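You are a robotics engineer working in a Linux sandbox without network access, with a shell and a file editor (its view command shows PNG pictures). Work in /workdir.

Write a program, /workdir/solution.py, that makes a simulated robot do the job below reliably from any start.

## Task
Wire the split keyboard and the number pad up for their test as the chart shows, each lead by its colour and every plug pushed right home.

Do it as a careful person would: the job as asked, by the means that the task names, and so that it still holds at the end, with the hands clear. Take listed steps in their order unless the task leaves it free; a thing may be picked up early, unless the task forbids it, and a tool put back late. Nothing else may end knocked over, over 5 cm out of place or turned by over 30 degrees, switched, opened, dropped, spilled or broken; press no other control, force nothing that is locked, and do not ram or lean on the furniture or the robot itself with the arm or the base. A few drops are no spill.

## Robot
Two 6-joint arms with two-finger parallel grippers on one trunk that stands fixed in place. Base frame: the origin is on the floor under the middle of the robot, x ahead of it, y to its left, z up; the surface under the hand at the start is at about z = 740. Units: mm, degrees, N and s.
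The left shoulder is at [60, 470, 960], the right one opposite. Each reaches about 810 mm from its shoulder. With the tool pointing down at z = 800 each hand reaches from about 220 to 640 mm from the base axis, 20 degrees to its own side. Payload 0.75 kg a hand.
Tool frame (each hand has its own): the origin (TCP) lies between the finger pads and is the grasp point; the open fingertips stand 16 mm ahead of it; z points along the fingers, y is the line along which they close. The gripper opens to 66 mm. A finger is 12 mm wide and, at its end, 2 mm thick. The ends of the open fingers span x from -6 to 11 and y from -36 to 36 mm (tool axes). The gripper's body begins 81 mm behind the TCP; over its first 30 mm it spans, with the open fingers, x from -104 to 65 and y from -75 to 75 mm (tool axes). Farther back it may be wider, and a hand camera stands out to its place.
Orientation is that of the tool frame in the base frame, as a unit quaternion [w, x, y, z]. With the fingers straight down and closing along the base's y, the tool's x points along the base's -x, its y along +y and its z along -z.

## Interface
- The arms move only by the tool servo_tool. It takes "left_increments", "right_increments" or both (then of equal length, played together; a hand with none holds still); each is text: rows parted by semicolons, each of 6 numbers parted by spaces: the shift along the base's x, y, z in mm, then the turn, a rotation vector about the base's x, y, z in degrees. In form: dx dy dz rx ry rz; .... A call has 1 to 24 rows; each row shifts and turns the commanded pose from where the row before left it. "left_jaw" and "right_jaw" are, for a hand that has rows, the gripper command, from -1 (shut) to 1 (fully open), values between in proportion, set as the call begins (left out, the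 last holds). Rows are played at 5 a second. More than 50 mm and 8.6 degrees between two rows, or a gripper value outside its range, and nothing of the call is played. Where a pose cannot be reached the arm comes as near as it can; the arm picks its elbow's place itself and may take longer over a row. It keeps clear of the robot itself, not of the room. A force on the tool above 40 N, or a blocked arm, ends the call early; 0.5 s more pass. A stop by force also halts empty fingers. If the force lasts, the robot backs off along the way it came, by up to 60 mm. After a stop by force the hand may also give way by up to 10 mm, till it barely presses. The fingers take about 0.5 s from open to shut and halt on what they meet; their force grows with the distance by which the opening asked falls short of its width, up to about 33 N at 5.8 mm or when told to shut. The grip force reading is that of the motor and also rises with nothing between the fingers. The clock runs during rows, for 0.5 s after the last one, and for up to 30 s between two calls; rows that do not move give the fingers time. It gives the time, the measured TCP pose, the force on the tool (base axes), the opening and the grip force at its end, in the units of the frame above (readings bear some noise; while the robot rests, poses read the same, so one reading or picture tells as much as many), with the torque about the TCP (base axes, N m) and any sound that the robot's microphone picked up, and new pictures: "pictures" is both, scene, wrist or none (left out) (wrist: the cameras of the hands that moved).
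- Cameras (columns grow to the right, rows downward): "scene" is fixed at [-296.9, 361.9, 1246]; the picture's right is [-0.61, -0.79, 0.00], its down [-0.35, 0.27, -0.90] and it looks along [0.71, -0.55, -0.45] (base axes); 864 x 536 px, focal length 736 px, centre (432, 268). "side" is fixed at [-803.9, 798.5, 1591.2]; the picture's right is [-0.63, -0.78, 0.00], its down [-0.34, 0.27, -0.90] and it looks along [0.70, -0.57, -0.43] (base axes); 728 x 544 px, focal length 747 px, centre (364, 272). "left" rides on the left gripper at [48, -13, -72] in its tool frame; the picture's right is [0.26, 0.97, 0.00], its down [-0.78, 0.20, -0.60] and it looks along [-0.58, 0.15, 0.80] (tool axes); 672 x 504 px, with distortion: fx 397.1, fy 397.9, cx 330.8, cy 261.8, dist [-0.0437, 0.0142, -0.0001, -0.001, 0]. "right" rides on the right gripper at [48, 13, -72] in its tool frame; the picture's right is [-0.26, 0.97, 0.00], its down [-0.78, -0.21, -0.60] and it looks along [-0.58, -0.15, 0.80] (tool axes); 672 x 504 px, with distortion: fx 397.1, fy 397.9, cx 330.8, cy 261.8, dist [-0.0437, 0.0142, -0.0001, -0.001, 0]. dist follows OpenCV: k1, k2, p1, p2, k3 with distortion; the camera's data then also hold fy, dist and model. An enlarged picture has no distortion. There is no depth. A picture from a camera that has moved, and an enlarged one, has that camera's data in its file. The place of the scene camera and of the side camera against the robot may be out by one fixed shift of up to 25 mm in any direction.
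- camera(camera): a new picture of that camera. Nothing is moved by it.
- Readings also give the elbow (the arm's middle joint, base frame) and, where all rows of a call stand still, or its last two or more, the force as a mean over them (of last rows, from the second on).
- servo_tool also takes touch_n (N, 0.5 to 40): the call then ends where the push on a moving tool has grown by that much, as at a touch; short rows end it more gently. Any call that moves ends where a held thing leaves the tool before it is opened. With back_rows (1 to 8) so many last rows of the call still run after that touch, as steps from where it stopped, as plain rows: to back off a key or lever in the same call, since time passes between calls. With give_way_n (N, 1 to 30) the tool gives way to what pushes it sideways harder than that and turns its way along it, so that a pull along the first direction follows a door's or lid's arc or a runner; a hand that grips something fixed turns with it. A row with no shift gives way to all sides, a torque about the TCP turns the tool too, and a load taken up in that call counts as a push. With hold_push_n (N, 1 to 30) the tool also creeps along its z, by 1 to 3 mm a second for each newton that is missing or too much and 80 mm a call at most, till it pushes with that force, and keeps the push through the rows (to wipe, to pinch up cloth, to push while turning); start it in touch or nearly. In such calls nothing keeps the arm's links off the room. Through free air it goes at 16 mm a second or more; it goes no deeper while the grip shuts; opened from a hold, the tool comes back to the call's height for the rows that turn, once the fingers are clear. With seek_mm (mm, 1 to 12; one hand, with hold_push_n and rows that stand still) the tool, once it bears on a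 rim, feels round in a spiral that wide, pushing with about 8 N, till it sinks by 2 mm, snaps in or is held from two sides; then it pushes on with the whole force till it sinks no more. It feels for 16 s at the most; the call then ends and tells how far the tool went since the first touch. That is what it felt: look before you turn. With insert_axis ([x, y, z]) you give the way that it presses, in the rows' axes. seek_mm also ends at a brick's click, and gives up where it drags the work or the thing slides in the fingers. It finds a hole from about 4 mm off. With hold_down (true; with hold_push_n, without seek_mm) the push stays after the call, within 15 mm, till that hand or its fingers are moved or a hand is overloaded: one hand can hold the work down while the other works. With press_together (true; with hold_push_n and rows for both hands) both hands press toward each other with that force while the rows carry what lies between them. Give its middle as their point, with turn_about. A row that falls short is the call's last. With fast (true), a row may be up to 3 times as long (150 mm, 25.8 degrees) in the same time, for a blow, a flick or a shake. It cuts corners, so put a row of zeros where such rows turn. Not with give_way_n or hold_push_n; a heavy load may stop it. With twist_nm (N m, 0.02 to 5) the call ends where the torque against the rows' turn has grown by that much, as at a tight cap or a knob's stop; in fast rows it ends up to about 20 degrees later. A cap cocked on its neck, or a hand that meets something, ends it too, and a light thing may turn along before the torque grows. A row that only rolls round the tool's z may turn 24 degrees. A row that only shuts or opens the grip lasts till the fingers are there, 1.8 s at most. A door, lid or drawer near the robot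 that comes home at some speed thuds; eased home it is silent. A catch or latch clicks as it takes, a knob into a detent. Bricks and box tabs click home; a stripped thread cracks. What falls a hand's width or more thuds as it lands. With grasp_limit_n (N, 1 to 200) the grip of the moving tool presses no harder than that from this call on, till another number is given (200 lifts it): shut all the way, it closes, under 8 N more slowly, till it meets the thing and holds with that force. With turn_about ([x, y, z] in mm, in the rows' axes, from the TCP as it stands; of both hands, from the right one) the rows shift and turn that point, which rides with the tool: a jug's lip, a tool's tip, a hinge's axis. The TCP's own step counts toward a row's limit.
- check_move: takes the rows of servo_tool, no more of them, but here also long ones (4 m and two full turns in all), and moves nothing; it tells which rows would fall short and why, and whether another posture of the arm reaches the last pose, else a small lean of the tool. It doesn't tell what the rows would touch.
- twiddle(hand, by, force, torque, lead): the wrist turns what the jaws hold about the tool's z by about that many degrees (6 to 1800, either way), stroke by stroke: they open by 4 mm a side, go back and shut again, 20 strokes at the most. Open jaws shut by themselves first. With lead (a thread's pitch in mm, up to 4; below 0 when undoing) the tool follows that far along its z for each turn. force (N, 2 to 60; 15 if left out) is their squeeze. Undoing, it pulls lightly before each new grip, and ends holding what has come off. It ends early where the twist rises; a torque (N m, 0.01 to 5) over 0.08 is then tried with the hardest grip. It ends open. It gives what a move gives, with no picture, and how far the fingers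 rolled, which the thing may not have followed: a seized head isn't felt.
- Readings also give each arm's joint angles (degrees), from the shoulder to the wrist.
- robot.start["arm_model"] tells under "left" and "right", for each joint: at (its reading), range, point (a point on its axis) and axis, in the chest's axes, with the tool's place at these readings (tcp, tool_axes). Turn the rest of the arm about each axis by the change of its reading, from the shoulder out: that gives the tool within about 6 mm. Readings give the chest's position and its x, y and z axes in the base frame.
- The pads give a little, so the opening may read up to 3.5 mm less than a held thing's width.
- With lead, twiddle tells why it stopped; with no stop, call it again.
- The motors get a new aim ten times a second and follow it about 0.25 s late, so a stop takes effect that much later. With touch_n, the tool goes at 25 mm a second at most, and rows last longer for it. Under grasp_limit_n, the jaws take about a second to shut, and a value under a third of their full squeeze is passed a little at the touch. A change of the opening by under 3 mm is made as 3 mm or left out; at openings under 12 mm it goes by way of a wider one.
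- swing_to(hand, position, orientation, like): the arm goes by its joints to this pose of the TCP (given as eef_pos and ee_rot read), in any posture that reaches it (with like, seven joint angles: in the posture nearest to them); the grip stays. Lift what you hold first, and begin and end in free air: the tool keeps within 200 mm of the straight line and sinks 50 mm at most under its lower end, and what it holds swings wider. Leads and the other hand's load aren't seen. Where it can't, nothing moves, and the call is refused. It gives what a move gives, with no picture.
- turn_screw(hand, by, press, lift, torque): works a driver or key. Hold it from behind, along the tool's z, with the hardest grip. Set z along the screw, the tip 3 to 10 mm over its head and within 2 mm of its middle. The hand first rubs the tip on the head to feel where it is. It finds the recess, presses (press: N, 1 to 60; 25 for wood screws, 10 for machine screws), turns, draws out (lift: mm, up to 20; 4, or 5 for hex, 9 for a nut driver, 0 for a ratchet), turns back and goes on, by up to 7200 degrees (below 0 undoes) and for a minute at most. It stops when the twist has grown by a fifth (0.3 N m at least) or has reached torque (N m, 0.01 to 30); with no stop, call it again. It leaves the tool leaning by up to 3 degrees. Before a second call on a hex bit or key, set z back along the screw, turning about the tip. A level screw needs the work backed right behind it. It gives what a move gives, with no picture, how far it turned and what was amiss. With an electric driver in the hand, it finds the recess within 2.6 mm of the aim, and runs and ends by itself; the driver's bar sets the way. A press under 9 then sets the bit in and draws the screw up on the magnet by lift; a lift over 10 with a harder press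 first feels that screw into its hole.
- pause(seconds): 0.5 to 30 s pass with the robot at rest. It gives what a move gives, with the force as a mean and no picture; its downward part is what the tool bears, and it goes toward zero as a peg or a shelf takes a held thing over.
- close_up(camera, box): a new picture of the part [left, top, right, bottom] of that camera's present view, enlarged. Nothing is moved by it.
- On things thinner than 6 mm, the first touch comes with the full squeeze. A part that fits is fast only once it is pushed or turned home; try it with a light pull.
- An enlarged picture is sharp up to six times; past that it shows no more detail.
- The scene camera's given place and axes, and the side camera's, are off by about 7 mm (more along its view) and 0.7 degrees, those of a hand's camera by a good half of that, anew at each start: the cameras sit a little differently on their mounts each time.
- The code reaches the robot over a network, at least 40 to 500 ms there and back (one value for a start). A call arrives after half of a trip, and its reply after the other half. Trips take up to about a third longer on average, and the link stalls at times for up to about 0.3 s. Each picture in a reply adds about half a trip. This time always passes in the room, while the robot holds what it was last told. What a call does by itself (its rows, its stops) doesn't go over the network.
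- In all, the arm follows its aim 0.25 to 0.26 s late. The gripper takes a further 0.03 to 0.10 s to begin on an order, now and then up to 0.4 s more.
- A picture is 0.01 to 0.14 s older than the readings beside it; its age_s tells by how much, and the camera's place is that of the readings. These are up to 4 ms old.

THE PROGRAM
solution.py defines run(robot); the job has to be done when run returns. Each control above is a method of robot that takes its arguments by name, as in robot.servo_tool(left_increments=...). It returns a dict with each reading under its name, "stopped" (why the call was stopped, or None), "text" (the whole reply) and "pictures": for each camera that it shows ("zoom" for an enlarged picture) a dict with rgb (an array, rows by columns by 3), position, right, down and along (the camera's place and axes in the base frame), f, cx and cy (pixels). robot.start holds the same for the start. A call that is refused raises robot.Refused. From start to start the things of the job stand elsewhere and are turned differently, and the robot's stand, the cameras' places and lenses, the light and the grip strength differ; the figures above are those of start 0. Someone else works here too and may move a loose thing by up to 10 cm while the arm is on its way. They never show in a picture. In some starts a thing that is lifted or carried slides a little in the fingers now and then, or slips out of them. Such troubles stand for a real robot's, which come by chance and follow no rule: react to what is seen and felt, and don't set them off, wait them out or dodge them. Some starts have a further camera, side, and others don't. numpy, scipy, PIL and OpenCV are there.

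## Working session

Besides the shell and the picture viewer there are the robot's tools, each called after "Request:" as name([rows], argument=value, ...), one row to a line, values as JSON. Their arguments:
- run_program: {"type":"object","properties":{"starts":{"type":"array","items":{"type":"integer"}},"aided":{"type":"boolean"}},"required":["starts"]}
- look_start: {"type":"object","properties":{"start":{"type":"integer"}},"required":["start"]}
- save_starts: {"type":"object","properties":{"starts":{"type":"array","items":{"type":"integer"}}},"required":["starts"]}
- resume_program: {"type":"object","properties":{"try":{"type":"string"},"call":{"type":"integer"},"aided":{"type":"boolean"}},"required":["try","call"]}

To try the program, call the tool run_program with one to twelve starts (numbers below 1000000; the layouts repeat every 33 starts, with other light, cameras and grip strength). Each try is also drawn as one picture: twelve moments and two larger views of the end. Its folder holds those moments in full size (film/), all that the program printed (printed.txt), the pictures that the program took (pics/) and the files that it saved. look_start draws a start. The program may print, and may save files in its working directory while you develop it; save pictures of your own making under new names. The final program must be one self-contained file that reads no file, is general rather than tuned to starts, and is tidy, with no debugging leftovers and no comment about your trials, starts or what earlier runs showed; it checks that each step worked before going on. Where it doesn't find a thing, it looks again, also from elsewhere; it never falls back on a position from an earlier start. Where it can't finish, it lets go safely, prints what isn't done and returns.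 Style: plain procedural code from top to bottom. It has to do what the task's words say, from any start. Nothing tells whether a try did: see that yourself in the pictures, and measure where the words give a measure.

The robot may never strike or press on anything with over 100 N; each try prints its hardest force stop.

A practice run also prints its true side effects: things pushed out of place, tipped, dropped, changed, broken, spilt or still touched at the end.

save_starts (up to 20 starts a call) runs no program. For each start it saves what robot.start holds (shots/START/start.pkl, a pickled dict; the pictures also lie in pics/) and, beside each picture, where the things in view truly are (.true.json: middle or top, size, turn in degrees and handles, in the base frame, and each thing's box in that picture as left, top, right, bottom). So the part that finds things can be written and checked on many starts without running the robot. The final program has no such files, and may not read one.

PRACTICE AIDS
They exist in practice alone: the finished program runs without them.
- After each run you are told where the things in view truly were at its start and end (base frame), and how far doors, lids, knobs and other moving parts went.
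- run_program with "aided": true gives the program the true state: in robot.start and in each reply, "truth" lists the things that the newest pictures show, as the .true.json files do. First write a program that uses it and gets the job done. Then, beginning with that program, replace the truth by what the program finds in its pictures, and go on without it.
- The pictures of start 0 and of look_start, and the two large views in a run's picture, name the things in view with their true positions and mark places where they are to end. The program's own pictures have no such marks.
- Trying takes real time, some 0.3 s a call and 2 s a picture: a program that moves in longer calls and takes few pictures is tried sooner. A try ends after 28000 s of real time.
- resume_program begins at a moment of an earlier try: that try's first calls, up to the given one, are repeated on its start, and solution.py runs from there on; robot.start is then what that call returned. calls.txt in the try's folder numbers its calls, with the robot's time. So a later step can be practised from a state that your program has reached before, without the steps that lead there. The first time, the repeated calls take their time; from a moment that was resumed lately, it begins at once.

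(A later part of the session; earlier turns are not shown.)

```bash
cd /workdir; cat dev/log.sh; cat dev/summ.sh; wc -l dev/*.py
```

```text
#!/bin/bash
# log.sh RUN_START [pattern]: the main lines of a try
f=/workdir/runs/${1/_/_start}/out.txt
grep -v '^    #' $f | grep -E "${2:-^(ORDER|PLUG|PICK|MOVE|SWEEP|DRAW|TRY|PUSH|OUT|gripped|BACK|RESULT|CHECKP)}" | sed -E 's/np\.(float64|int32)//g; s/array//g; s/, dtype=int32//g; s/  +/ /g; s/(\.[0-9])[0-9]+ /\1 /g' | tr -d "'" | sed -E 's/behind: |tilt: |lean: |turned: |width: |opening: |aside: |squeeze: //g' | cut -c1-${3:-150}
#!/bin/bash
for d in /workdir/runs/$1_*; do f=$d/out.txt
echo "$(basename $d): picks $(grep -c '^PICK' $f) moves $(grep -c '^MOVE' $f) sweeps $(grep -c '^SWEEP' $f) tries $(grep -c '^TRY' $f) failed $(grep -c '^TRY.*False' $f) again $(grep -c '^PUSH AGAIN' $f) badgrip $(grep -c '^gripped.*False' $f) putback $(( $(grep -c '^put' $f) - $(grep -c '^MOVE' $f) )) stops $(grep -c 'passed its limit' $f) downs $(grep -c '^down on' $f) overviews $(grep -c '^overview' $f) maxOUT $(grep '^OUT' $f | awk '$2!="None"{if(m==""||$2>m)m=$2}END{print m}') minheld $(grep '^held' $f | awk '{if(m==""||$NF<m)m=$NF}END{print m}') $(grep -c 'slid\|slipp\|left the\|dropped' $f)"
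done
    12 dev/a1.py
     8 dev/a2.py
    44 dev/a3.py
    12 dev/a4.py
    16 dev/b1.py
     9 dev/b2.py
    34 dev/b3.py
    29 dev/b4.py
     9 dev/b5.py
    21 dev/b6.py
    15 dev/build.py
    14 dev/c1.py
    16 dev/c2.py
    32 dev/d1.py
    35 dev/d10.py
    30 dev/d11.py
    17 dev/d12.py
    26 dev/d13.py
    27 dev/d14.py
    27 dev/d15.py
    12 dev/d16.py
    30 dev/d17.py
     7 dev/d18.py
    17 dev/d19.py
    24 dev/d2.py
    15 dev/d20.py
     9 dev/d21.py
    14 dev/d22.py
    37 dev/d3.py
    40 dev/d4.py
    15 dev/d5.py
    19 dev/d6.py
    21 dev/d7.py
    11 dev/d8.py
    21 dev/d9.py
   183 dev/devices.py
    12 dev/edit.py
    30 dev/experiment.py
   286 dev/faces.py
    45 dev/fingers.py
    11 dev/gaps.py
    11 dev/hist.py
    71 dev/hooks.py
   327 dev/job.py
    35 dev/kin.py
    57 dev/lib.py
    38 dev/m0.py
    23 dev/m1.py
   250 dev/motion.py
    13 dev/mv.py
    13 dev/picks.py
   205 dev/plugs.py
    21 dev/r1.py
    25 dev/r10.py
    22 dev/r11.py
    17 dev/r2.py
    14 dev/r3.py
    17 dev/r4.py
    16 dev/r5.py
    40 dev/r6.py
    25 dev/r7.py
    20 dev/r8.py
    11 dev/r9.py
    12 dev/show.py
    25 dev/slack.py
    23 dev/t1.py
    15 dev/t10.py
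    51 dev/t11.py
    11 dev/t12.py
    14 dev/t13.py
    22 dev/t14.py
    23 dev/t2.py
    20 dev/t3.py
    22 dev/t4.py
    23 dev/t5.py
    20 dev/t6.py
    29 dev/t7.py
    34 dev/t8.py
    23 dev/t9.py
   456 dev/table.py
    41 dev/view.py
  3427 total
```

```bash
cd /workdir; cat dev/job.py
```

```text
from table import *  # DEV

# ---------------------------------------------------------------- plugging in

FEEL = 4.5  # the push with which a pin feels for a mouth


def see_held(arm, plug):
    """Fits the plug in the fingers anew. Gives the enlarged view, or None if the plug isn't there."""
    if not holds(arm, plug):
        return None
    view, held = look(arm, place(arm['pose'], PINCH - (8, 0, 0)), 1.9), plug['held']
    square = frame(turn([0, np.arctan2(held[2, 0], -held[0, 0]), 0]) @ DOWN, held[:3, 3] * (1, 0, 1))
    doubt = np.r_[3, 0.6, 2, np.radians([2, 5, 1.5])]
    fits = {slid: fit_plug(view, plug['kind'], plug['colour'], view['hand'] @ square @ frame(origin=(slid, 0, 0)), doubt) for slid in (0, -6, 6)}
    pose, quality = fits[max(fits, key=lambda slid: fits[slid][1] - abs(slid) / 75)]
    jot(view, 'plug', kind=plug['kind'], colour=plug['colour'], pose=pose, quality=quality, hidden=True)  # DEV
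    plug.update(held=inverse(view['hand']) @ pose, cover=cover_on(view, plug['kind'], pose))
    say('held', six(plug['held'], frame(DOWN)) * [-1, 1, -1, 1, 1, 1], quality)  # DEV
    return view if quality > 0.28 else None


def pin_tip(plug):
    return plug['held'] @ frame(origin=(PINS[plug['kind']][0], 0, 0))


def hand_for(plug, socket, tip):
    """The hand's pose that holds the plug in line with a socket, its tip at this point from the mouth."""
    return mouth_of(socket) @ frame(turn([np.radians(socket['lean']), 0, 0]), tip) @ inverse(pin_tip(plug))


def tip_at(arm, plug, socket):
    """Where the tip of the held plug is, from the mouth of a socket."""
    return gap(mouth_of(socket), arm['pose'] @ pin_tip(plug))[:3]


def stand_for(arm, plug, socket):
    """Where to hold a plug's tip, from its socket, so that the mouth shows in the middle of the slit between the fingers."""
    view = past_fingers({**arm['view'], 'pose': arm['mount']}, np.eye(4), arm['width'])
    tips = np.array([(-18, 0.6 * arm['mount'][1, 3] + aside, 0) for aside in np.arange(-20, 20.1, 0.5)])
    mouths = [place(inverse(hand_for(plug, socket, tip)), mouth_of(socket)[:3, 3]) for tip in tips]
    return np.average(tips, 0, sample(view['clear'], pixels(view, [mouths]))[0] + 1e-6)


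def see_both(arm, plug, socket, doubt):
    """Holds the plug before its socket and fits both anew, the face within a doubt of its depth. Tells whether both were seen."""
    for aside, up in ((0, 0), (2.5, -2), (-2.5, -2), (-5, -4), (5, -4)):
        hand = hand_for(plug, socket, stand_for(arm, plug, socket) + (0, aside, up))
        settle(arm, hand, (9, 1.5 if up else 3, 9), 3, pin_tip(plug)[:3, 3], stride=10)
        view = see_held(arm, plug)
        if view is None or is_covered(plug['cover']):
            return False
        parts = [place(view['hand'] @ plug['held'], part) for part in plug_parts(plug['kind'])]
        views = [hiding(each, parts, 0.3) for each in (view, look(arm))]
        face, found, shown = fit_face(views, socket['face'], socket['patches'], (6, 3, 1.5, 1), 0.7,
                                      np.r_[doubt, 4, 4, np.radians([0.3] * 3)])
        for v in views: jot(v, 'face', pose=face, centres=[m['centre'] for m, _ in found])  # DEV
        say('face', six(face, socket['face']), shown, len(found), ''.join(m['name'][0] for m, _ in found), max([norm(m[2]) for m in D['misses']]), true(socket['device']))  # DEV
        if len(found) > 2 or shows_mouth(socket, found):
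            socket['face'] = face
            return True
    return False


def touch_face(arm, plug, socket):
    """Touches the face with the pin, beside the mouth, and corrects its depth along the camera's line of sight."""
    sight = mouth_of(socket)[:3, 3] - (arm['pose'] @ arm['mount'])[:3, 3]
    beside = np.array([0, np.sign(arm['mount'][1, 3]) * (8 + MOUTHS[plug['kind']][1] / 2), 0])
    go(arm, hand_for(plug, socket, beside + (2, 0, 0)), stride=6, free=False)
    go(arm, hand_for(plug, socket, beside + (tip_at(arm, plug, socket)[0] + 0.6, 0, 0)), push=(FEEL, 0, 0), stride=4, free=False)
    tip = tip_at(arm, plug, socket)
    say('touch', tip, tip - beside, arm['force'])  # DEV
    socket['face'] = moved(socket['face'], sight / sight[0] * tip[0])


def enter(arm, plug, socket):
    """Feels the pin into the mouth with a light push, from one place after another. Tells whether it went in."""
    for spot in np.array([(0, 0, 0.4), (0, 0, 1.4), (0, 0, -0.6), (0, 1.1, 0.7), (0, -1.1, 0.1)]):
        settle(arm, hand_for(plug, socket, spot - (2.5, 0, 0)), (1.3, 0.6, 0.6), 3, pin_tip(plug)[:3, 3], stride=6)
        say('ready', spot, tip_at(arm, plug, socket))  # DEV
        go(arm, hand_for(plug, socket, spot + (0.7, 0, 0)), stride=3, free=False)
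        drift = np.zeros(3)
        for step in range(6):
            tip = tip_at(arm, plug, socket)
            say('feel', step, tip, arm['force'])  # DEV
            if tip[0] > (1.4 if step < 3 else 0.5) or arm['snapped']:
                return True
            if step < 5:
                drift += 0.3 * np.clip(tip - spot, -2, 2) * (0, 1, 1)
                go(arm, hand_for(plug, socket, spot - drift + (0.6, 0, 0)), push=(FEEL * (tip[0] > -1.2 or step > 0), 0, 0), free=False)
    return False


def push_home(arm, plug, socket):
    """Pushes the plug in along its axis, harder and harder, rocks it if it sticks, and pushes once more when it has snapped."""
    length, force, tip = PINS[plug['kind']][0], 5, tip_at(arm, plug, socket)
    axis = (tip - np.clip(tip, -1.2, 1.2)) * (0, 1, 1)
    rocks = [(0, 0, 0)] + [(0, 0, 2), (0, 0, -2), (0, 2, 0), (0, -2, 0)] * int(not socket['filled'] or socket['out'] > 1)
    for _ in range(25):
        home, force = arm['snapped'], max(force, 19 * arm['snapped'])
        ahead = np.clip(length - 1 - tip[0], 1, 6 if force < 10 else 1)
        stopped = go(arm, hand_for(plug, socket, axis + rocks[0] + (tip[0] + ahead, 0, 0)), push=(force, 0, 0), stride=5, free=False)['stopped']
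        before, tip = tip, tip_at(arm, plug, socket)
        if tip[0] > length + 3:  # the keyboard has slid
            axis[1] = tip[1]
        say('push', force, rocks[0], tip, arm['snapped'], arm['force'], 'STOPPED' if stopped else '')  # DEV
        if not arm['snapped'] and (tip[0] < before[0] + 2.5 or tip[0] > length - 2):
            if force < 26 and not any(rocks[0]) and not stopped:
                force += 7
            else:
                force = max(5, force - 4 * bool(stopped))
                rocks.pop(0)
        if home or not rocks or not holds(arm, plug) or (force > 19 and tip[0] < 1.8):
            break


def insert(arm, plug, socket):
    """Brings the held plug to its socket and pushes it in. Tells whether it is in, home or not."""
    arm['snapped'] = False
    if see_held(arm, plug) is None or is_covered(plug['cover']):
        return False
    start, hand = arm['pose'], moved(hand_for(plug, socket, stand_for(arm, plug, socket)), (-12, 0, 12))
    go(arm, moved(start, (min(0, hand[0, 3] - 28 - start[0, 3]), 0, 0)), moved(hand, (-28, 0, CARRY - hand[2, 3])), hand, stride=25)
    say('carried', arm['pose'][:3, 3] - hand[:3, 3])  # DEV
    if norm(arm['pose'][:3, 3] - hand[:3, 3]) > 22 or not see_both(arm, plug, socket, 3):
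        return False
    for _ in range(3):
        touch_face(arm, plug, socket)
        if not see_both(arm, plug, socket, 0.1):
            return False
        if enter(arm, plug, socket):
            push_home(arm, plug, socket)
        tip = tip_at(arm, plug, socket)
        say('TRY', plug['kind'], socket['device'], arm['side'], socket['tilt'], 'home', arm['snapped'], tip)  # DEV
        if not arm['snapped']: look(arm, place(arm['pose'], PINCH - (8, 0, 0)), 1.9); say('true', true(socket['device']), true(plug['colour'] + ' ' + plug['kind'] + ' plug'))  # DEV
        if arm['snapped'] or tip[0] > PINS[plug['kind']][0] / 2 + 1:
            return True
        inside = arm['pose']
        go(arm, hand_for(plug, socket, tip * (0, 1, 1) - (4, 0, 0)), stride=6, free=False)
        if not see_both(arm, plug, socket, 3):
            if tip[0] > 2:  # the pin sticks, and the keyboard has come along
                go(arm, inside, stride=6, push=(8, 0, 0), free=False)
            return tip[0] > 2
    return False


def push_again(arm, socket):
    """Takes hold of a plug that stands out of its socket and pushes it home. Tells whether it got hold of it."""
    kind, hand = socket['kind'], hand_pose((0, 0, 0), 0, socket['tilt'])
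    plug = {'kind': kind, 'colour': socket['colour'], 'grip': {'behind': HOLD, 'width': BODIES[kind][0]},
            'held': inverse(moved(hand, (-HOLD, 0, -1) - place(hand, PINCH)))}
    hand = hand_for(plug, socket, (PINS[kind][0] - socket['out'], 0, 0))
    settle(arm, backed(hand, 0, 20), 1.5, 2, opening=BODIES[kind][0] + 13)
    settle(arm, hand, 1, 2, stride=6)
    play(arm, [arm['aim']] * 4, 0)
    arm['snapped'], held = False, see_held(arm, plug) is not None
    if held:
        push_home(arm, plug, socket)
    say('PUSH AGAIN', socket['out'], held, arm['snapped'])  # DEV
    let_go(arm, BODIES[kind][0])
    return held


# ---------------------------------------------------------------- the job

CHART = [('black', 'tester', 'POWER'), ('black', 'supply', 'OUT'),  # the two ends of each lead, the left one first
         ('white', 'tester', 'MIC'), ('white', 'microphone', 'OUT'),
         ('yellow', 'number pad', 'USB'), ('yellow', 'tester', 'PAD'),
         ('blue', 'left half', 'USB'), ('blue', 'tester', 'KEYS'),
         ('red', 'right half', 'LINK'), ('red', 'left half', 'LINK')]


def working_order(job, sockets):
    """The sockets in the order to serve them in.

    A lead that is in lies over those that are not, and a plug that was carried across it would wind its lead round it.
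    So the leads go in from right to left, and a right plug that lies beyond one of them is first drawn through under it.
    """
    def push(socket):
        outward = np.sign(mouth_of(socket)[1, 3] - mouth_of(mate_of(job, socket))[1, 3])
        return outward * (socket['plug']['pose'][1, 3] - mouth_of(socket)[1, 3]) if socket['plug'] else np.inf

    order = []
    for left, right in zip(sockets[::2], sockets[1::2]):
        pointing = [end['plug']['pose'][1, 0] if end['plug'] else 0 for end in (left, right)]
        if left['kind'] == right['kind'] and pointing[0] < pointing[1]:
            left['plug'], right['plug'] = right['plug'], left['plug']
        y = mouth_of(right)[1, 3]
        last = max((mouth_of(socket)[1, 3] for socket in order if mouth_of(socket)[1, 3] < y), default=-np.inf)
        if push(right) > y - last - 2 * PINS[right['kind']][0]:
            left['draw'] = min(y + 15, last + 75) + LEADS[left['colour']]
        order += sorted((left, right), key=push) if left['draw'] is None else [right, left] if 'usb' in left['kind'] else [left, right]
    say('ORDER', [(s['colour'], s['device'], s['draw'] and round(s['draw'])) for s in order])  # DEV
    return order


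def check_socket(job, socket):
    """Looks at a socket and notes whether a plug is in it, how far that stands out and whether it is home. Tells whether it was seen.

    A plug is home if it was pushed home and has not come out since by more than the socket's 'limit'.
    """
    seen = face_again(take_arm(job, socket['side']), socket)
    if seen is None and survey(job, socket):
        seen = face_again(job['arms'][socket['side']], socket)
    if seen is None:
        return False
    view, empty = seen
    out = None if empty else gap_at(socket, view)
    say('OUT', out, socket['limit'])  # DEV
    if out is None:
        socket['filled'] = socket['home'] = socket['home'] and not empty
    else:
        socket.update(filled=True, out=out, home=socket['home'] and out < socket['limit'], limit=min(socket['limit'], out + 0.35))
    return True


def heard_pop(job):
    """Whether a plug was heard to come out of its socket in this round."""
    return any(arm['popped'] for arm in job['arms'].values())


def fetch(job, socket):
    """Finds a socket's plug, frees it if need be, and takes it up with the hand that serves the socket. Gives the plug, or None."""
    missed, swept = [], []
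    if mate_of(job, socket)['draw'] is not None:
        draw_lead(job, mate_of(job, socket))
    for _ in range(14):
        plug = None if heard_pop(job) else find_plug(job, socket)
        if plug is None:
            return None
        say('PLUG', plug['colour'], plug['kind'], middle_of(plug['pose']), heading(plug['pose']), 'roll', roll_of(plug['pose']), socket['device'], 'room', row_line(job, plug['pose'][1, 3]) - middle_of(plug['pose'])[0], true(plug['colour'] + ' ' + socket['kind'] + ' plug'))  # DEV
        grip = min((make_grip(plug, behind, socket['tilt']) for behind in (HOLD, 13, 21)), key=lambda grip: round(grip['squeeze'] / 3))
        if plug['kind'] == socket['kind'] and not missed and grip['squeeze'] < 14 and can_take(job, socket['side'], plug['kind'], plug['pose'], grip):
            if pick_up(job, socket['side'], socket, grip):
                if socket['draw'] is not None:
                    draw_along(job, job['arms'][socket['side']], socket)
                return plug
            missed.append(grip['behind'])
            if plug['kind'] == socket['kind']:
                continue
        shift_plug(job, socket, free_places(job, socket), missed, swept)
    return None


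def plug_in(job, socket):
    """Sees to it that a socket has its plug home. Tells whether anything had to be done."""
    for attempt in range(5):
        if not check_socket(job, socket) or socket['home'] or attempt == 4:
            return attempt > 0
        socket['limit'] = 0.7 if socket['filled'] else 0.15
        if socket['filled']:
            socket['home'] = push_again(job['arms'][socket['side']], socket)
            continue
        arm, plug = job['arms'][socket['side']], fetch(job, socket)
        if plug is None:
            return True
        socket['filled'], socket['home'] = insert(arm, plug, socket), arm['snapped']
        if socket['filled'] or not holds(arm, plug):
            let_go(arm, plug['grip']['width'])
        else:
            go(arm, backed(arm['pose'], 15, 0), backed(arm['pose'], 40, CARRY - arm['pose'][2, 3]), stride=15)
            put_down(arm, plug, next(free_places(job, socket), plug['pose']))
            if 'screws' in FACES[socket['device']]:
                push_to_rail(job, socket['device'])


def make_job(robot):
    job = {'arms': {side: make_arm(robot, side) for side in PARK}, 'chance': np.random.default_rng(0), 'sockets': []}
    for colour, device, label in CHART:
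        kind, across = FACES[device]['sockets'][label]
        job['sockets'].append({'colour': colour, 'device': device, 'label': label, 'kind': kind, 'across': across, 'filled': False,
                               'home': False, 'limit': 0, 'plug': None, 'hints': [], 'draw': None, 'moves': 0, 'sense': 1})
    return job


def prepare(job):
    """Finds the devices, their sockets and the plugs. Gives the sockets that can be served, in the order to serve them in."""
    for arm in job['arms'].values():
        calibrate(arm)
    if not find_row(job):
        return []
    for device in FACES:
        if 'screws' in FACES[device]:
            push_to_rail(job, device)
        for socket in sorted(job['sockets'], key=lambda socket: socket['across']):
            if socket['device'] == device:
                survey(job, socket)
    sockets = [socket for socket in job['sockets'] if 'face' in socket and 'face' in mate_of(job, socket)]
    for stand in STANDS[4::-1]:
        overview(job, sockets, *stand)
    for socket in sorted(sockets, key=lambda socket: -max(socket['hints'], key=lambda hint: hint[0], default=(0, (0, 0)))[1][1]):
        find_plug(job, socket)
    return working_order(job, sockets)


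def wire_up(job, order):
    """Goes through the sockets, and again as long as any of them needed work: a plug may have been pulled out meanwhile."""
    for _ in range(7):
        busy = job['arms']['left']['popped'] = job['arms']['right']['popped'] = False
        for socket in order:
            if job.get('at') not in (None, (socket['colour'], socket['device'])): continue  # DEV
            job['at'] = (socket['colour'], socket['device']); checkpoint(socket['colour'] + ' ' + socket['device'], job); job['at'] = None  # DEV
            busy |= plug_in(job, socket)
            say('RESULT', socket['colour'], socket['device'], socket['home'])  # DEV
            if D['calls'] > 1500: return  # DEV
            if heard_pop(job):
                break
        if not busy:
            return


def run(robot):
    robot = Spy(robot)  # DEV
    job = restore(robot) or make_job(robot)  # DEV-ALT job = make_job(robot)
    try:
        job['order'] = prepare(job) if 'order' not in job else job['order']  # DEV
        wire_up(job, wanted(job['order']))  # DEV-ALT wire_up(job, prepare(job))
    except robot.Refused as refusal:
        print('Stopped, as the robot refused a call:', refusal)
        for arm in job['arms'].values():
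            if arm['pose'][2, 3] < CARRY + 10:
                let_go(arm, 16)
    for side, arm in job['arms'].items():
        fly(arm, hand_pose(PARK[side]), OPEN)
    for socket in job['sockets']:
        if not socket['home']:
            print('Not done: the %(colour)s lead is not in the %(label)s socket of the %(device)s.' % socket)
```

```bash
cd /workdir; cat dev/table.py
```

```text
from devices import *  # DEV

# ---------------------------------------------------------------- finding the plugs on the table

STANDS = list(itertools.product((-10, -24, 0), (460, 300, 120, -60, -240)))  # for overviews: the hand's tilt, its y from the tester's
# Trials in fitting a plug, the likeliest first: how it stands, its roll, the doubt of that and the doubt of its height.
FLAT_TRIALS = (('', 0, 3, 10), ('', -35, 15, 10), ('', 35, 15, 10), (ON_EDGE, 0, 15, 10))
ROUND_TRIALS = (('', 0, 3, 10), ('', 0, 3, 0.5))


def bench(job):
    """The corners of the table before the devices."""
    return job['places']['tester'][:2] + BENCH


def middle_of(pose):
    return place(pose, MIDDLE)


def row_line(job, y):
    """How far ahead the devices' faces stand at this place along the row."""
    return np.min([np.where(abs(y - middle) < 76, x, job['places']['tester'][0]) for x, middle, _ in job['places'].values()], 0)


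def is_low(job, y):
    """Whether the keyboards on their tray stand at this place along the row, or else the taller boxes."""
    return y > job['places']['tester'][1] + 115


def filled_at(job):
    """Where along the row plugs are in."""
    return np.array([mouth_of(socket)[1, 3] for socket in job['sockets'] if socket['filled']])


def mate_of(job, socket):
    return next(other for other in job['sockets'] if other['colour'] == socket['colour'] and other is not socket)


def spots_near(job, view, socket, point, radius):
    """Where plugs of a socket's colour seem to lie within a radius of a point: (score, pose), the best first."""
    low, high = np.clip(point[:2] + np.outer((-1, 1), (1, 1)) * (radius + 60), *(bench(job) + [(-50, 0), (70, 50)]))
    spots = spot_plugs(view, socket['kind'], socket['colour'], np.int32(low), np.int32(high))
    return [(score, pose) for score, pose in spots if norm(middle_of(pose)[:2] - point[:2]) < radius]


def best_fit(view, colour, kinds, guesses):
    """The plug that the view bears out best, of these kinds and near one of these poses, or None."""
    fits = []
    for kind, guess in itertools.product(sorted(kinds), guesses):
        for rank, (stance, roll, roll_doubt, height_doubt) in enumerate(FLAT_TRIALS if 'usb' in kind else ROUND_TRIALS):
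            start = guess @ frame(turn([np.radians(roll - roll_of(guess)), 0, 0]))
            pose, quality = fit_plug(view, kind + stance, colour, start, np.r_[10, 10, height_doubt, np.radians([roll_doubt, 3, 10])])
            if colour == 'black':  # its rim shines, so it looks smaller and farther than it is; a shadow has no bright pin
                sight, lines = view['pose'][:3, 3] - middle_of(pose), np.linspace([(2, 0, 0), (-4, 0, 0)], [(8, 0, 0), (-20, 0, 0)], 9)
                pose = moved(pose, 0.026 * (not rank) * sight)
                pin, body = sample(view['grey'], pixels(view, place(pose, lines))).mean(0)
                if sight @ pose[:3, 0] > -0.6 * norm(sight):
                    quality *= np.interp((pin + 10) / (body + 10), (1.1, 1.5), (0.5, 1))
            height = middle_of(pose)[2] - BODIES[kind + stance][1] / 2 - TABLE
            quality -= 0.08 * bool(rank) + np.interp(height, (-20, -5, 9, 30), (0.6, 0, 0, 0.4))
            if abs(roll_of(pose)) < 47:
                fits.append((quality, {'colour': colour, 'kind': kind + stance, 'pose': pose}))
    quality, plug = max(fits, key=lambda fit: fit[0], default=(0, None))
    if plug: jot(view, 'plug', quality=quality, **plug)  # DEV
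    if plug: say('   fit', colour, plug['kind'], middle_of(plug['pose']), heading(plug['pose']), 'roll', roll_of(plug['pose']), quality, sorted([round(float(f[0]), 2) for f in fits])[::-1][1:5])  # DEV
    return plug if quality > 0.48 else None


def poses_near(pose, unsure):
    """A plug's pose both ways round and, if it is unsure, also shifted and turned a little."""
    steps = [(0, 0, 0)] + list(itertools.product((-9, 0, 9), (-3.5, 3.5), (-8, 8))) * int(unsure)
    return [pose @ frame(turn([0, 0, np.radians(yaw + about)]), MIDDLE + (along, across, 0)) @ frame(origin=-MIDDLE)
            for along, across, yaw in steps for about in (0, 180)]


def over(job, point, side):
    """Takes a hand, if it can the one of this side, to where its camera looks down on a point of the table. Gives its arm, or None."""
    x, y = np.clip(point[:2], bench(job)[0] + (0, 100), (row_line(job, point[1]) - 45, np.inf))
    poses = [backed(hand_pose((max(x, 225), y, 885), yaw, tilt), back, 0)
             for tilt, back in ((-15, 5), (0, 15), (15, 45), (30, 90)) for yaw in (0, 45, -45)]
    if not can_reach(job['arms'][side], poses[3]):
        side = 'left' if y > 0 else 'right'
    for pose in poses:
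        if can_reach(job['arms'][side], pose):
            fly(take_arm(job, side), pose, OPEN)
            return job['arms'][side]
    return None


def look_down_on(job, socket, point, radius):
    """Looks from above for a socket's plug near a point. Gives the plug, with the clutter around it, or None."""
    arm, mate = over(job, point, socket['side']), mate_of(job, socket)
    if arm is None:
        return None
    view, kinds = look(arm), {socket['kind'], socket['kind'] if mate['filled'] else mate['kind']}
    spots = spots_near(job, view, socket, point, radius)
    say('down on', socket['colour'], point, radius, [(round(float(s), 2), np.int32(middle_of(p)[:2] - point[:2])) for s, p in spots])  # DEV
    for score, guess in spots[:3]:
        middle = middle_of(guess)
        if mate['filled'] and norm(middle[:2] - mouth_of(mate)[:2, 3]) < 75 and abs((heading(guess) + 90) % 180 - 90) < 20:
            continue
        if len(kinds) == 1 and not mate['filled'] and mate['plug'] and norm(middle - middle_of(mate['plug']['pose'])) < 45:
            continue
        if norm(middle[:2] - point[:2]) > 55:
            socket['hints'].append((1 + score, middle, 50))
            continue
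        near = look(arm, middle, 2.5)
        plug = best_fit(near, socket['colour'], kinds, poses_near(guess, score < 0.6))
        if plug and len(kinds) > 1:  # give the lead's other plug the same start
            plug = best_fit(near, socket['colour'], kinds, [guess, plug['pose']])
        if plug and plug['kind'].startswith(socket['kind']):
            return {**plug, 'clutter': clutter_around(plug, [near, view]), 'cover': cover_on(near, plug['kind'], plug['pose'])}
    return None


def overview(job, sockets, tilt, y):
    """Looks at a part of the table from high up, and notes for these sockets where their plugs may lie."""
    centre = job['places']['tester'] + (-200, y, 0)
    arm = take_arm(job, 'left' if centre[1] > 0 else 'right')
    fly(arm, hand_pose((max(centre[0], 230), centre[1], 1000), 0, tilt), OPEN)
    view = look(arm)
    for socket in sockets:
        outward = np.sign(mouth_of(socket)[1, 3] - mouth_of(mate_of(job, socket))[1, 3])
        for score, pose in spots_near(job, view, socket, centre + (80, 0, 0), 260)[:4]:
            beyond = outward * (pose[1, 3] - mouth_of(socket)[1, 3])
            socket['hints'].append((score + np.clip(beyond + 90, -200, 0) / 400, middle_of(pose), 55))
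            jot(view, 'points', points=[middle_of(pose)])  # DEV
    say('overview', tilt, y, [[(round(float(h[0]), 2), *np.int32(h[1][:2])) for h in s['hints']] for s in sockets][:1])  # DEV


def find_plug(job, socket):
    """Looks for a socket's free plug: where it was last seen, and then all over the table. Gives the plug, or None."""
    last, socket['plug'] = socket['plug'], None
    expected = (last['pose'] if last else mouth_of(socket))[1, 3] - job['places']['tester'][1]
    stands = sorted(STANDS, key=lambda stand: abs(stand[1] - expected) + 8 * abs(stand[0] + 10))
    hints, tried = socket['hints'], []
    if last:
        hints.append((2, middle_of(last['pose']), 130))
    while not socket['plug'] and len(tried) < 12 and (hints or stands):
        hints.sort(key=lambda hint: hint[0])
        if stands and (not hints or hints[-1][0] < 0.3 + 0.02 * len(stands)):
            overview(job, [socket], *stands.pop(0))
            continue
        _, point, radius = hints.pop()
        if all(norm(point - other) > 25 for other in tried):
            tried.append(point)
            socket['plug'] = look_down_on(job, socket, point, radius)
    hints.clear()
    return socket['plug']


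# ---------------------------------------------------------------- taking plugs up and laying them down
# A grip: how far behind its shoulder a plug is held, the hand's tilt, its lean to the side, whether it is turned
# about, and the room between the plug and each open finger.

HOLD = 17.0  # how far behind its shoulder a plug is best held


def clutter_points(plug):
    return place(level_frame(plug['pose']), np.c_[plug['clutter'], np.zeros(len(plug['clutter']))])


def make_grip(plug, behind, tilt, lean=0, turned=0):
    """A grip whose open fingers keep inside the clutter around the plug; 'squeeze' tells how tight that is."""
    width = BODIES[plug['kind']][0] if behind < BODY + 5 else CORD + 1
    along, across = plug['clutter'].T
    gaps = [sign * across[(abs(along + behind) < 7) & (sign * across > width / 2 + 3 * (behind > BODY))] - width / 2 for sign in (1, -1)]
    gaps = np.array([np.sort(np.r_[each, np.full(9, 99)])[8] for each in gaps])
    left, right = np.clip(gaps - 2, 3, 6.5 if abs(lean) < 20 else 4)
    return {'behind': behind, 'tilt': tilt, 'lean': lean, 'turned': turned, 'width': width,
            'opening': width + left + right, 'aside': (left - right) / 2,
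            'squeeze': np.clip(9 - gaps, 0, 6).sum() + 16 * is_covered(plug['cover'], behind)}


def backed(hand, back, up):
    """The hand drawn back and up, square to the line along which its fingers close."""
    ahead = np.cross(hand[:3, 1], (0, 0, 1))
    return moved(hand, (up * np.cross(ahead, hand[:3, 1]) - back * ahead) / norm(ahead))


def grasp_pose(kind, pose, grip):
    """The hand's pose for a grip on a plug that lies at this pose, with the open fingertips just down on the table."""
    askew = np.degrees(np.arcsin(pose[2, :2])) * (1, 'usb' in kind)  # its cord may hold it tipped or rolled
    pitch, roll = np.clip(askew, (-18, -24), (18, 24)) * (abs(askew) > 6) * (grip['behind'] < BODY) * np.cos(np.radians(grip['turned']))
    hand = hand_pose((0, 0, 0), heading(pose) + grip['turned'], grip['tilt'] + pitch, grip['lean'] + roll)
    hand = moved(hand, place(level_frame(pose), (-grip['behind'], grip['aside'], 0)) - place(hand, PINCH))
    lowest = place(hand, np.vstack(both_fingers(FINGER[:4], grip['opening'])))[:, 2].min()
    return backed(hand, 0, middle_of(pose)[2] - BODIES[kind][1] / 2 - abs(askew[1]) / 12 - lowest)


def meets_microphone(job, hand):
    capsule = place(inverse(hand), job['places']['microphone'] + CAPSULE)
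    return (abs(capsule - (-20, 0, -160)) < (95, 85, 95)).all(1).any()


def can_take(job, side, kind, pose, grip):
    """Whether a hand can come down on a plug with this grip, clear of the table, the devices and the plugs that are in."""
    hand = grasp_pose(kind, pose, grip)
    x, y, z = place(hand, np.vstack(both_fingers(FINGER, grip['opening']) + [GRIPPER, CAMERA])).T
    room = row_line(job, y) - x - 5
    room -= 42 * ((abs(y[:, None] - filled_at(job)) < 24).any(1) & (z > TABLE + 15))
    return (room[z < TABLE + np.where(is_low(job, y), 62, 88)].min() > 0 and place(hand, GRIPPER)[:, 2].min() > TABLE + 15
            and not meets_microphone(job, hand)
            and all(can_reach(job['arms'][side], backed(hand, *way)) for way in ((0, 0), (15, 32), (0, 70))))


def look_close(job, arm, socket, hand):
    """Looks at a socket's plug from a pose of the hand just over it and fits it anew. Tells whether it still lies there."""
    plug = socket['plug']
    fly(arm, hand, 45)
    view = look(arm, middle_of(plug['pose']), 1.6)
    guesses = [moved(plug['pose'], middle_of(pose) - middle_of(plug['pose']))
               for _, pose in spots_near(job, view, socket, middle_of(plug['pose']), 35)[:2]]
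    for farther in (0, -0.06, 0.06):
        seen = best_fit(view, plug['colour'], {socket['kind']},
                        [moved(pose, farther * (middle_of(pose) - view['pose'][:3, 3])) for pose in guesses + [plug['pose']]])
        if seen:
            plug.update(seen)
            return True
    return False


def let_go(arm, width):
    """Eases the push off, opens the fingers just enough and takes them away upward."""
    hand = arm['pose']
    go(arm, hand, free=False)
    play(arm, [arm['aim']] * 2, width + 12)
    go(arm, backed(hand, 2, 20), backed(hand, 20, 75), stride=20)


def holds(arm, plug):
    return -4.5 < arm['width'] - plug['grip']['width'] < (0.5 if plug['grip']['behind'] < BODY else 1.5)


def note_drawn(job, socket, y):
    """Notes that a socket's plug was drawn this far to the left, and where that has taken the lead's other plug."""
    socket['draw'], other = None, mate_of(job, socket)['plug']
    if other:
        other['pose'][1, 3] = max(other['pose'][1, 3], y - LEADS[socket['colour']])


def draw_along(job, arm, socket):
    """Draws a lead to the left by its held plug, so that its other plug passes under the leads that are in."""
    hand = arm['pose']
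    x = np.clip(hand[0, 3], 270, row_line(job, hand[1, 3]) - 85)
    poses = [frame(hand[:3, :3], (x, y, hand[2, 3])) for y in np.arange(socket['draw'] - 7, hand[1, 3], -15)]
    go(arm, next((pose for pose in poses if can_reach(arm, pose)), hand), stride=20)
    say('DRAW', hand[:3, 3], arm['pose'][:3, 3], socket['draw'])  # DEV
    note_drawn(job, socket, arm['pose'][1, 3])


def pick_up(job, side, socket, grip):
    """Takes a socket's plug off the table and lifts it. Tells whether it is in the fingers."""
    arm, plug = take_arm(job, side), socket['plug']
    say('PICK', side, {k: round(float(v), 1) for k, v in grip.items()})  # DEV
    plug['grip'], kind, roll = grip, plug['kind'], roll_of(plug['pose'])
    hand = grasp_pose(kind, plug['pose'], grip)
    if not look_close(job, arm, socket, backed(hand, 15 - max(0, grip['behind'] - 25) * np.cos(np.radians(grip['turned'])), 32)):
        return False
    if plug['kind'] != kind or (abs(roll_of(plug['pose']) - roll) > 12 and not can_take(job, side, kind, plug['pose'], grip)):
        return False
    hand = grasp_pose(kind, plug['pose'], grip)
    if not settle(arm, backed(hand, 0, 17), 1.5, 2, opening=grip['opening']):
        return False
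    go(arm, backed(hand, 0, -3.5), stride=3.5, free=False)
    say('down', six(arm['pose'], hand))  # DEV
    go(arm, moved(arm['pose'], (0, 0, 0.4)), free=False)
    play(arm, [arm['aim']] * 4, 0)
    plug['held'] = inverse(arm['pose']) @ plug['pose']
    say('gripped', arm['width'], holds(arm, plug), six(plug['held'], frame(DOWN)) * [-1, 1, -1, 1, 1, 1])  # DEV
    if not holds(arm, plug):
        let_go(arm, grip['opening'] - 10)
        return False
    along, across = plug['clutter'].T
    beside = (along > 5 - grip['behind']) & (along < PINS[kind][0]) & (abs(across) < BODIES[kind][0] / 2 + 4)
    if min(np.sum(beside & (across > 0)), np.sum(beside & (across < 0))) > 12 or is_covered(plug['cover']):  # it lies under a lead
        back = np.r_[-along[beside], plug['cover']].max() + PINS[kind][0]
        hand = moved(hand, plug['pose'][:3, 0] * (-back, -back, 0) + (0, 0, 2))
        say('BACK OUT')  # DEV
        go(arm, hand, stride=10, free=False)
    go(arm, backed(hand, 0, CARRY - hand[2, 3] if grip['behind'] < BODY else 35), stride=20)
    return holds(arm, plug)


def put_down(arm, plug, pose, lean=0):
    """Lays the held plug on the table, placed and turned as the pose is."""
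    hand = grasp_pose(plug['kind'], pose, {**plug['grip'], 'lean': lean, 'aside': 0, 'opening': plug['grip']['width']})
    go(arm, moved(hand, (0, 0, arm['pose'][2, 3] - hand[2, 3])), moved(hand, (0, 0, 16)), stride=25)
    for height in range(8, -17, -4):
        stopped = go(arm, moved(hand, (0, 0, height)), stride=3, free=False)['stopped']
        if stopped or arm['pose'][2, 3] > hand[2, 3] + height + 2.5 or arm['force'][2] > 12:
            break
    say('put', height, arm['pose'][:3, 3] - hand[:3, 3])  # DEV
    go(arm, moved(arm['pose'], (0, 0, 1.5 + abs(lean) / 10)), free=False)
    let_go(arm, plug['grip']['width'])
    plug['pose'] = pose


def laid(x, y, z, yaw):
    return frame(turn([0, 0, np.radians(yaw)]), (x, y, z)) @ frame(origin=-MIDDLE)


def free_places(job, socket):
    """Places on the table where the hand that serves a socket could take its plug, the best first."""
    plug, mate, (low, high) = socket['plug'], mate_of(job, socket), bench(job)
    clutter, filled = clutter_points(plug)[::4], filled_at(job)
    grip = make_grip({**plug, 'clutter': np.zeros((0, 2)), 'cover': np.zeros(0)}, HOLD, socket['tilt'])
    old, goal, ranked = middle_of(plug['pose']), mouth_of(socket)[:3, 3] - (120, 0, 0), []
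    penned = np.sum(filled < old[1]) % 2 and old[0] > high[0] - 170  # inside the loop of a lead, which it must not drag along
    limits = (90, 45, 20) if plug['kind'] == socket['kind'] else (0,)  # to its heading; straight ahead, the hand has most room to lean
    for x, y, most in itertools.product(np.arange(280, high[0] - 50, 15), np.arange(low[1] + 120, high[1] - 50, 20), limits):
        new = laid(x, y, old[2], np.clip(heading(plug['pose']), -most, most))
        way, around = middle_of(new) - old, place(inverse(new), clutter)
        crowd = np.sum((abs(around[:, 0] + 12) < 32) & (abs(around[:, 1]) < 24))
        crossings = np.sum((filled - y) * (filled - goal[1]) < 0) * (x > high[0] - 170)
        taut = mate['filled'] and norm(place(new, (-60, 0, 0)) - mouth_of(mate)[:3, 3] + (60, 0, 0)) > LEADS[plug['colour']] - 100
        buckled = way @ plug['pose'][:3, 0] < -80 and new[:3, 0] @ plug['pose'][:3, 0] > 0.6
        cost = norm(way) + 0.6 * norm(middle_of(new) - goal) + 20 * np.sqrt(crowd) + (90 - most) / 2 + 150 * (crossings + taut + buckled)
        cost += 3 * penned * max(0, high[0] - 115 - x)
        if norm(way) > 25:
            ranked.append((cost + (15 + 15 * socket['moves']) * job['chance'].random(), new))
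    socket['moves'] += 1
    ranked.sort(key=lambda entry: entry[0])
    for swings, count in (((-25, 25, 0), 90), ((0,), 600)):  # its cord may swing a plug round when it is let go
        for _, new in ranked[:count]:
            away = np.sign(new[1, 3] - job['arms'][socket['side']]['pivots'][0, 1])
            if all(can_take(job, socket['side'], plug['kind'], moved(new, shift) @ frame(turn([0, 0, np.radians(swing)])), grip)
                   for swing in swings for shift in ((-15, 0, 0), (15, 30 * away, 0))):
                yield new


def far_places(job, socket):
    """Places for a socket's plug so far to the left that its lead is drawn through, the best first."""
    old, high = middle_of(socket['plug']['pose']), bench(job)[1]
    others = [middle_of(other['plug']['pose']) for other in job['sockets'] if other['plug'] and other is not socket and not other['filled']]
    spots = [np.array((x, min(socket['draw'], high[1] - 50), old[2])) for x in np.arange(280, high[0] - 70, 15)]
    spots.sort(key=lambda spot: abs(spot[0] - old[0]) - 3 * min([80] + [norm(spot - other) for other in others]))
    return [laid(*spot, yaw) for yaw in (90, 60) for spot in spots]


def move_plug(job, socket, places, missed):
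    """Lays a socket's plug on the first of these places that a hand can take it to. Tells whether any hand got at it.

    A flat plug that stands on edge is rolled over on the way: the hand takes its cord leaning one way and lays it down leaning the other.
    """
    plug, ways = socket['plug'], []
    sense = socket['sense'] * (plug['kind'] != socket['kind'])
    leans = (0, 15, -15, 30, -30) if sense else (0, 8, -8, 15, -15)
    for behind, tilt, lean, turned in itertools.product((HOLD, 9, 24, 39, 47), (20, 5, 30, -10), leans, (0, 180)):
        grip, roll = make_grip(plug, behind, tilt, lean, turned), -sense if turned else sense
        cost = grip['squeeze'] + abs(lean) / 3 + abs(tilt - 20 * (not sense)) / 20 + turned / 60 + abs(behind - HOLD) / 10
        cost += sum(8 * (abs(behind - other) < 10) for other in missed) + len(missed) * job['chance'].random()
        cost += 0.6 * roll * lean * (behind > BODY)
        ways += [(cost + (side != socket['side']), side, grip, 43 * roll) for side in PARK]
    ways = (way[1:] for way in sorted(ways, key=lambda way: way[0]) if can_take(job, way[1], plug['kind'], plug['pose'], way[2]))
    ways = list(itertools.islice(ways, 16))
    for new in itertools.islice(places, 60 if ways else 0):
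        for side, grip, lean in ways:
            if can_take(job, side, plug['kind'], new, {**grip, 'lean': lean}):
                say('MOVE to', six(new), lean)  # DEV
                if pick_up(job, side, socket, grip):
                    put_down(job['arms'][side], plug, new, lean)
                    socket['sense'] *= -1 if sense else 1  # if its cord stands it up again, the other way is the right one
                    missed.clear()
                else:
                    missed.append(grip['behind'])
                return True
    return False


def sweep_spot(job, plug, swept):
    """How far behind a plug to sweep its cord: the nearest place not yet tried where the fingers can get at it."""
    def cost(behind):
        x, y, _ = place(plug['pose'], (-behind, 0, 0))
        return behind + 200 * max(x > row_line(job, y) - 3, np.any(abs(y - filled_at(job)) < 32)) + 70 * swept.count(behind)

    swept.append(min((34, 48, 62, 90, 120, 150, 180), key=cost))
    return swept[-1]


def sweep(job, socket, behind):
    """Sweeps a plug that no hand can take toward the middle of the table, with the shut fingertips set down beside its cord.

    Tells whether a hand could reach there.
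    """
    plug, spot = socket['plug'], place(socket['plug']['pose'], (-behind, 0, 0))
    room, low = row_line(job, spot[1]) - spot[0], is_low(job, spot[1])
    way, tilts, length = (-1, (40, 32, 25), 70 - room) if room < spot[0] - 230 else (1, (-15, -25, -32, 0, 15), 280 - spot[0])
    others = clutter_points(plug) - middle_of(plug['pose'])
    free = np.sort(np.r_[way * others[(abs(others[:, 1]) < 22) & (way * others[:, 0] > 12), 0], np.full(9, 200)])[8] - 20
    length = max(np.clip(free, length - 24, length), 25)
    stances = [(0, tilt, 0) for tilt in tilts]
    if room < 20 and not low:  # turned sideways, the fingertips are a wedge that gets between the cord and a box
        stances = [(90 * sign, tilt, -30 * sign) for tilt in (0, 12, -12) for sign in (1, -1)] + stances

    def hand_at(stance):
        hand, (x, y, z) = hand_pose((0, 0, 0), *stance), place(plug['pose'], (-behind, 0, -BODIES[plug['kind']][1] / 2))
        tips = place(hand, np.vstack(both_fingers(FINGER[:4], 0)))
        corner = tips[tips[:, 2].argmin()]
        x = min(x - way * (2 + behind / 7) - corner[0], row_line(job, y) + (13 if low else 2) - tips[:, 0].max())
        return moved(hand, (x, y - tips[:, 1].mean(), z - corner[2]))

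    options = [(side, stance) for stance in stances for side in (('left', 'right') if spot[1] > 0 else ('right', 'left'))]
    options = [(side, stance) for reach in (length + 7, 0) for side, stance in options
               if all(can_reach(job['arms'][side], moved(hand_at(stance), (shift * way, 0, 0))) for shift in (-8, reach))]
    if not options:
        return False
    path = ((40 * way, 0, 35), (0, 0, 0), (length * way, 0, 0))
    side, stance = min(options, key=lambda option: sum(meets_microphone(job, moved(hand_at(option[1]), shift)) for shift in path))
    say('SWEEP', side, stance, way, 'behind', behind, 'room', room, 'length', length)  # DEV
    arm = take_arm(job, side)
    look_close(job, arm, socket, moved(hand_at(stance), middle_of(plug['pose']) - spot + (min(0, 45 * way), 0, 45)))
    hand = hand_at(stance)
    slant = max(0, stance[1] - 19) * low  # along their edges, the fingers can slide in under a keyboard that overhangs
    above = moved(hand, (-17 * np.tan(np.radians(slant)), 0, 17))
    if go(arm, moved(above, (40 * way, arm['pose'][1, 3] - above[1, 3], 35)), moved(above, (40 * way, 0, 35)), opening=0)['stopped']:
        return False
    settle(arm, moved(above, (16 * way, 0, 3)), 1.5, 2)
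    go(arm, above, stride=3.5, free=False)
    short = (arm['pose'][0, 3] - above[0, 3], 0, 0)
    if way * short[0] > 1.5:  # the fingers touch a device, and would stick to it on their way down
        hand, above = moved(hand, short), moved(above, short)
        go(arm, above, free=False)
    for pose in route(above, moved(hand, (0, 0, -1)), 4.6):
        if go(arm, pose, stride=3, free=False)['stopped'] or arm['force'][2] > 18:
            break
    say('set down', arm['pose'][:3, 3] - hand_at(stance)[:3, 3])  # DEV
    high, far = arm['pose'][2, 3] - hand[2, 3], way * (length + 0.4 * max(0, behind - 50))
    hand[2, 3] += high + np.interp(high, (2, 6), (0.5, -1.5))  # a cord that they have landed on is dragged along
    go(arm, moved(hand, (far + 4 * way, 0, 0)), stride=10, free=False)
    go(arm, moved(hand, (far, 0, 15)), moved(hand, (far, 0, 90)))
    plug['pose'] = moved(plug['pose'], (way * length * 34 / behind, 0, 0))
    return True


def shift_plug(job, socket, places, missed, swept):
    """Moves a socket's plug to one of these places, or else sweeps it to where it can be taken. Tells whether it was moved."""
    if len(missed) < 4 and move_plug(job, socket, places, missed):
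        return not missed
    for _ in range(7):
        if sweep(job, socket, sweep_spot(job, socket['plug'], swept)):
            break
    missed.clear()
    return False


def draw_lead(job, socket):
    """Draws a lead through by laying this socket's plug down far to the left; carried straight back, it would twist the lead."""
    missed, swept = [], []
    for _ in range(6):
        if not find_plug(job, socket):
            break
        if shift_plug(job, socket, far_places(job, socket), missed, swept):
            note_drawn(job, socket, socket['plug']['pose'][1, 3])
            break
    socket['draw'] = None
```

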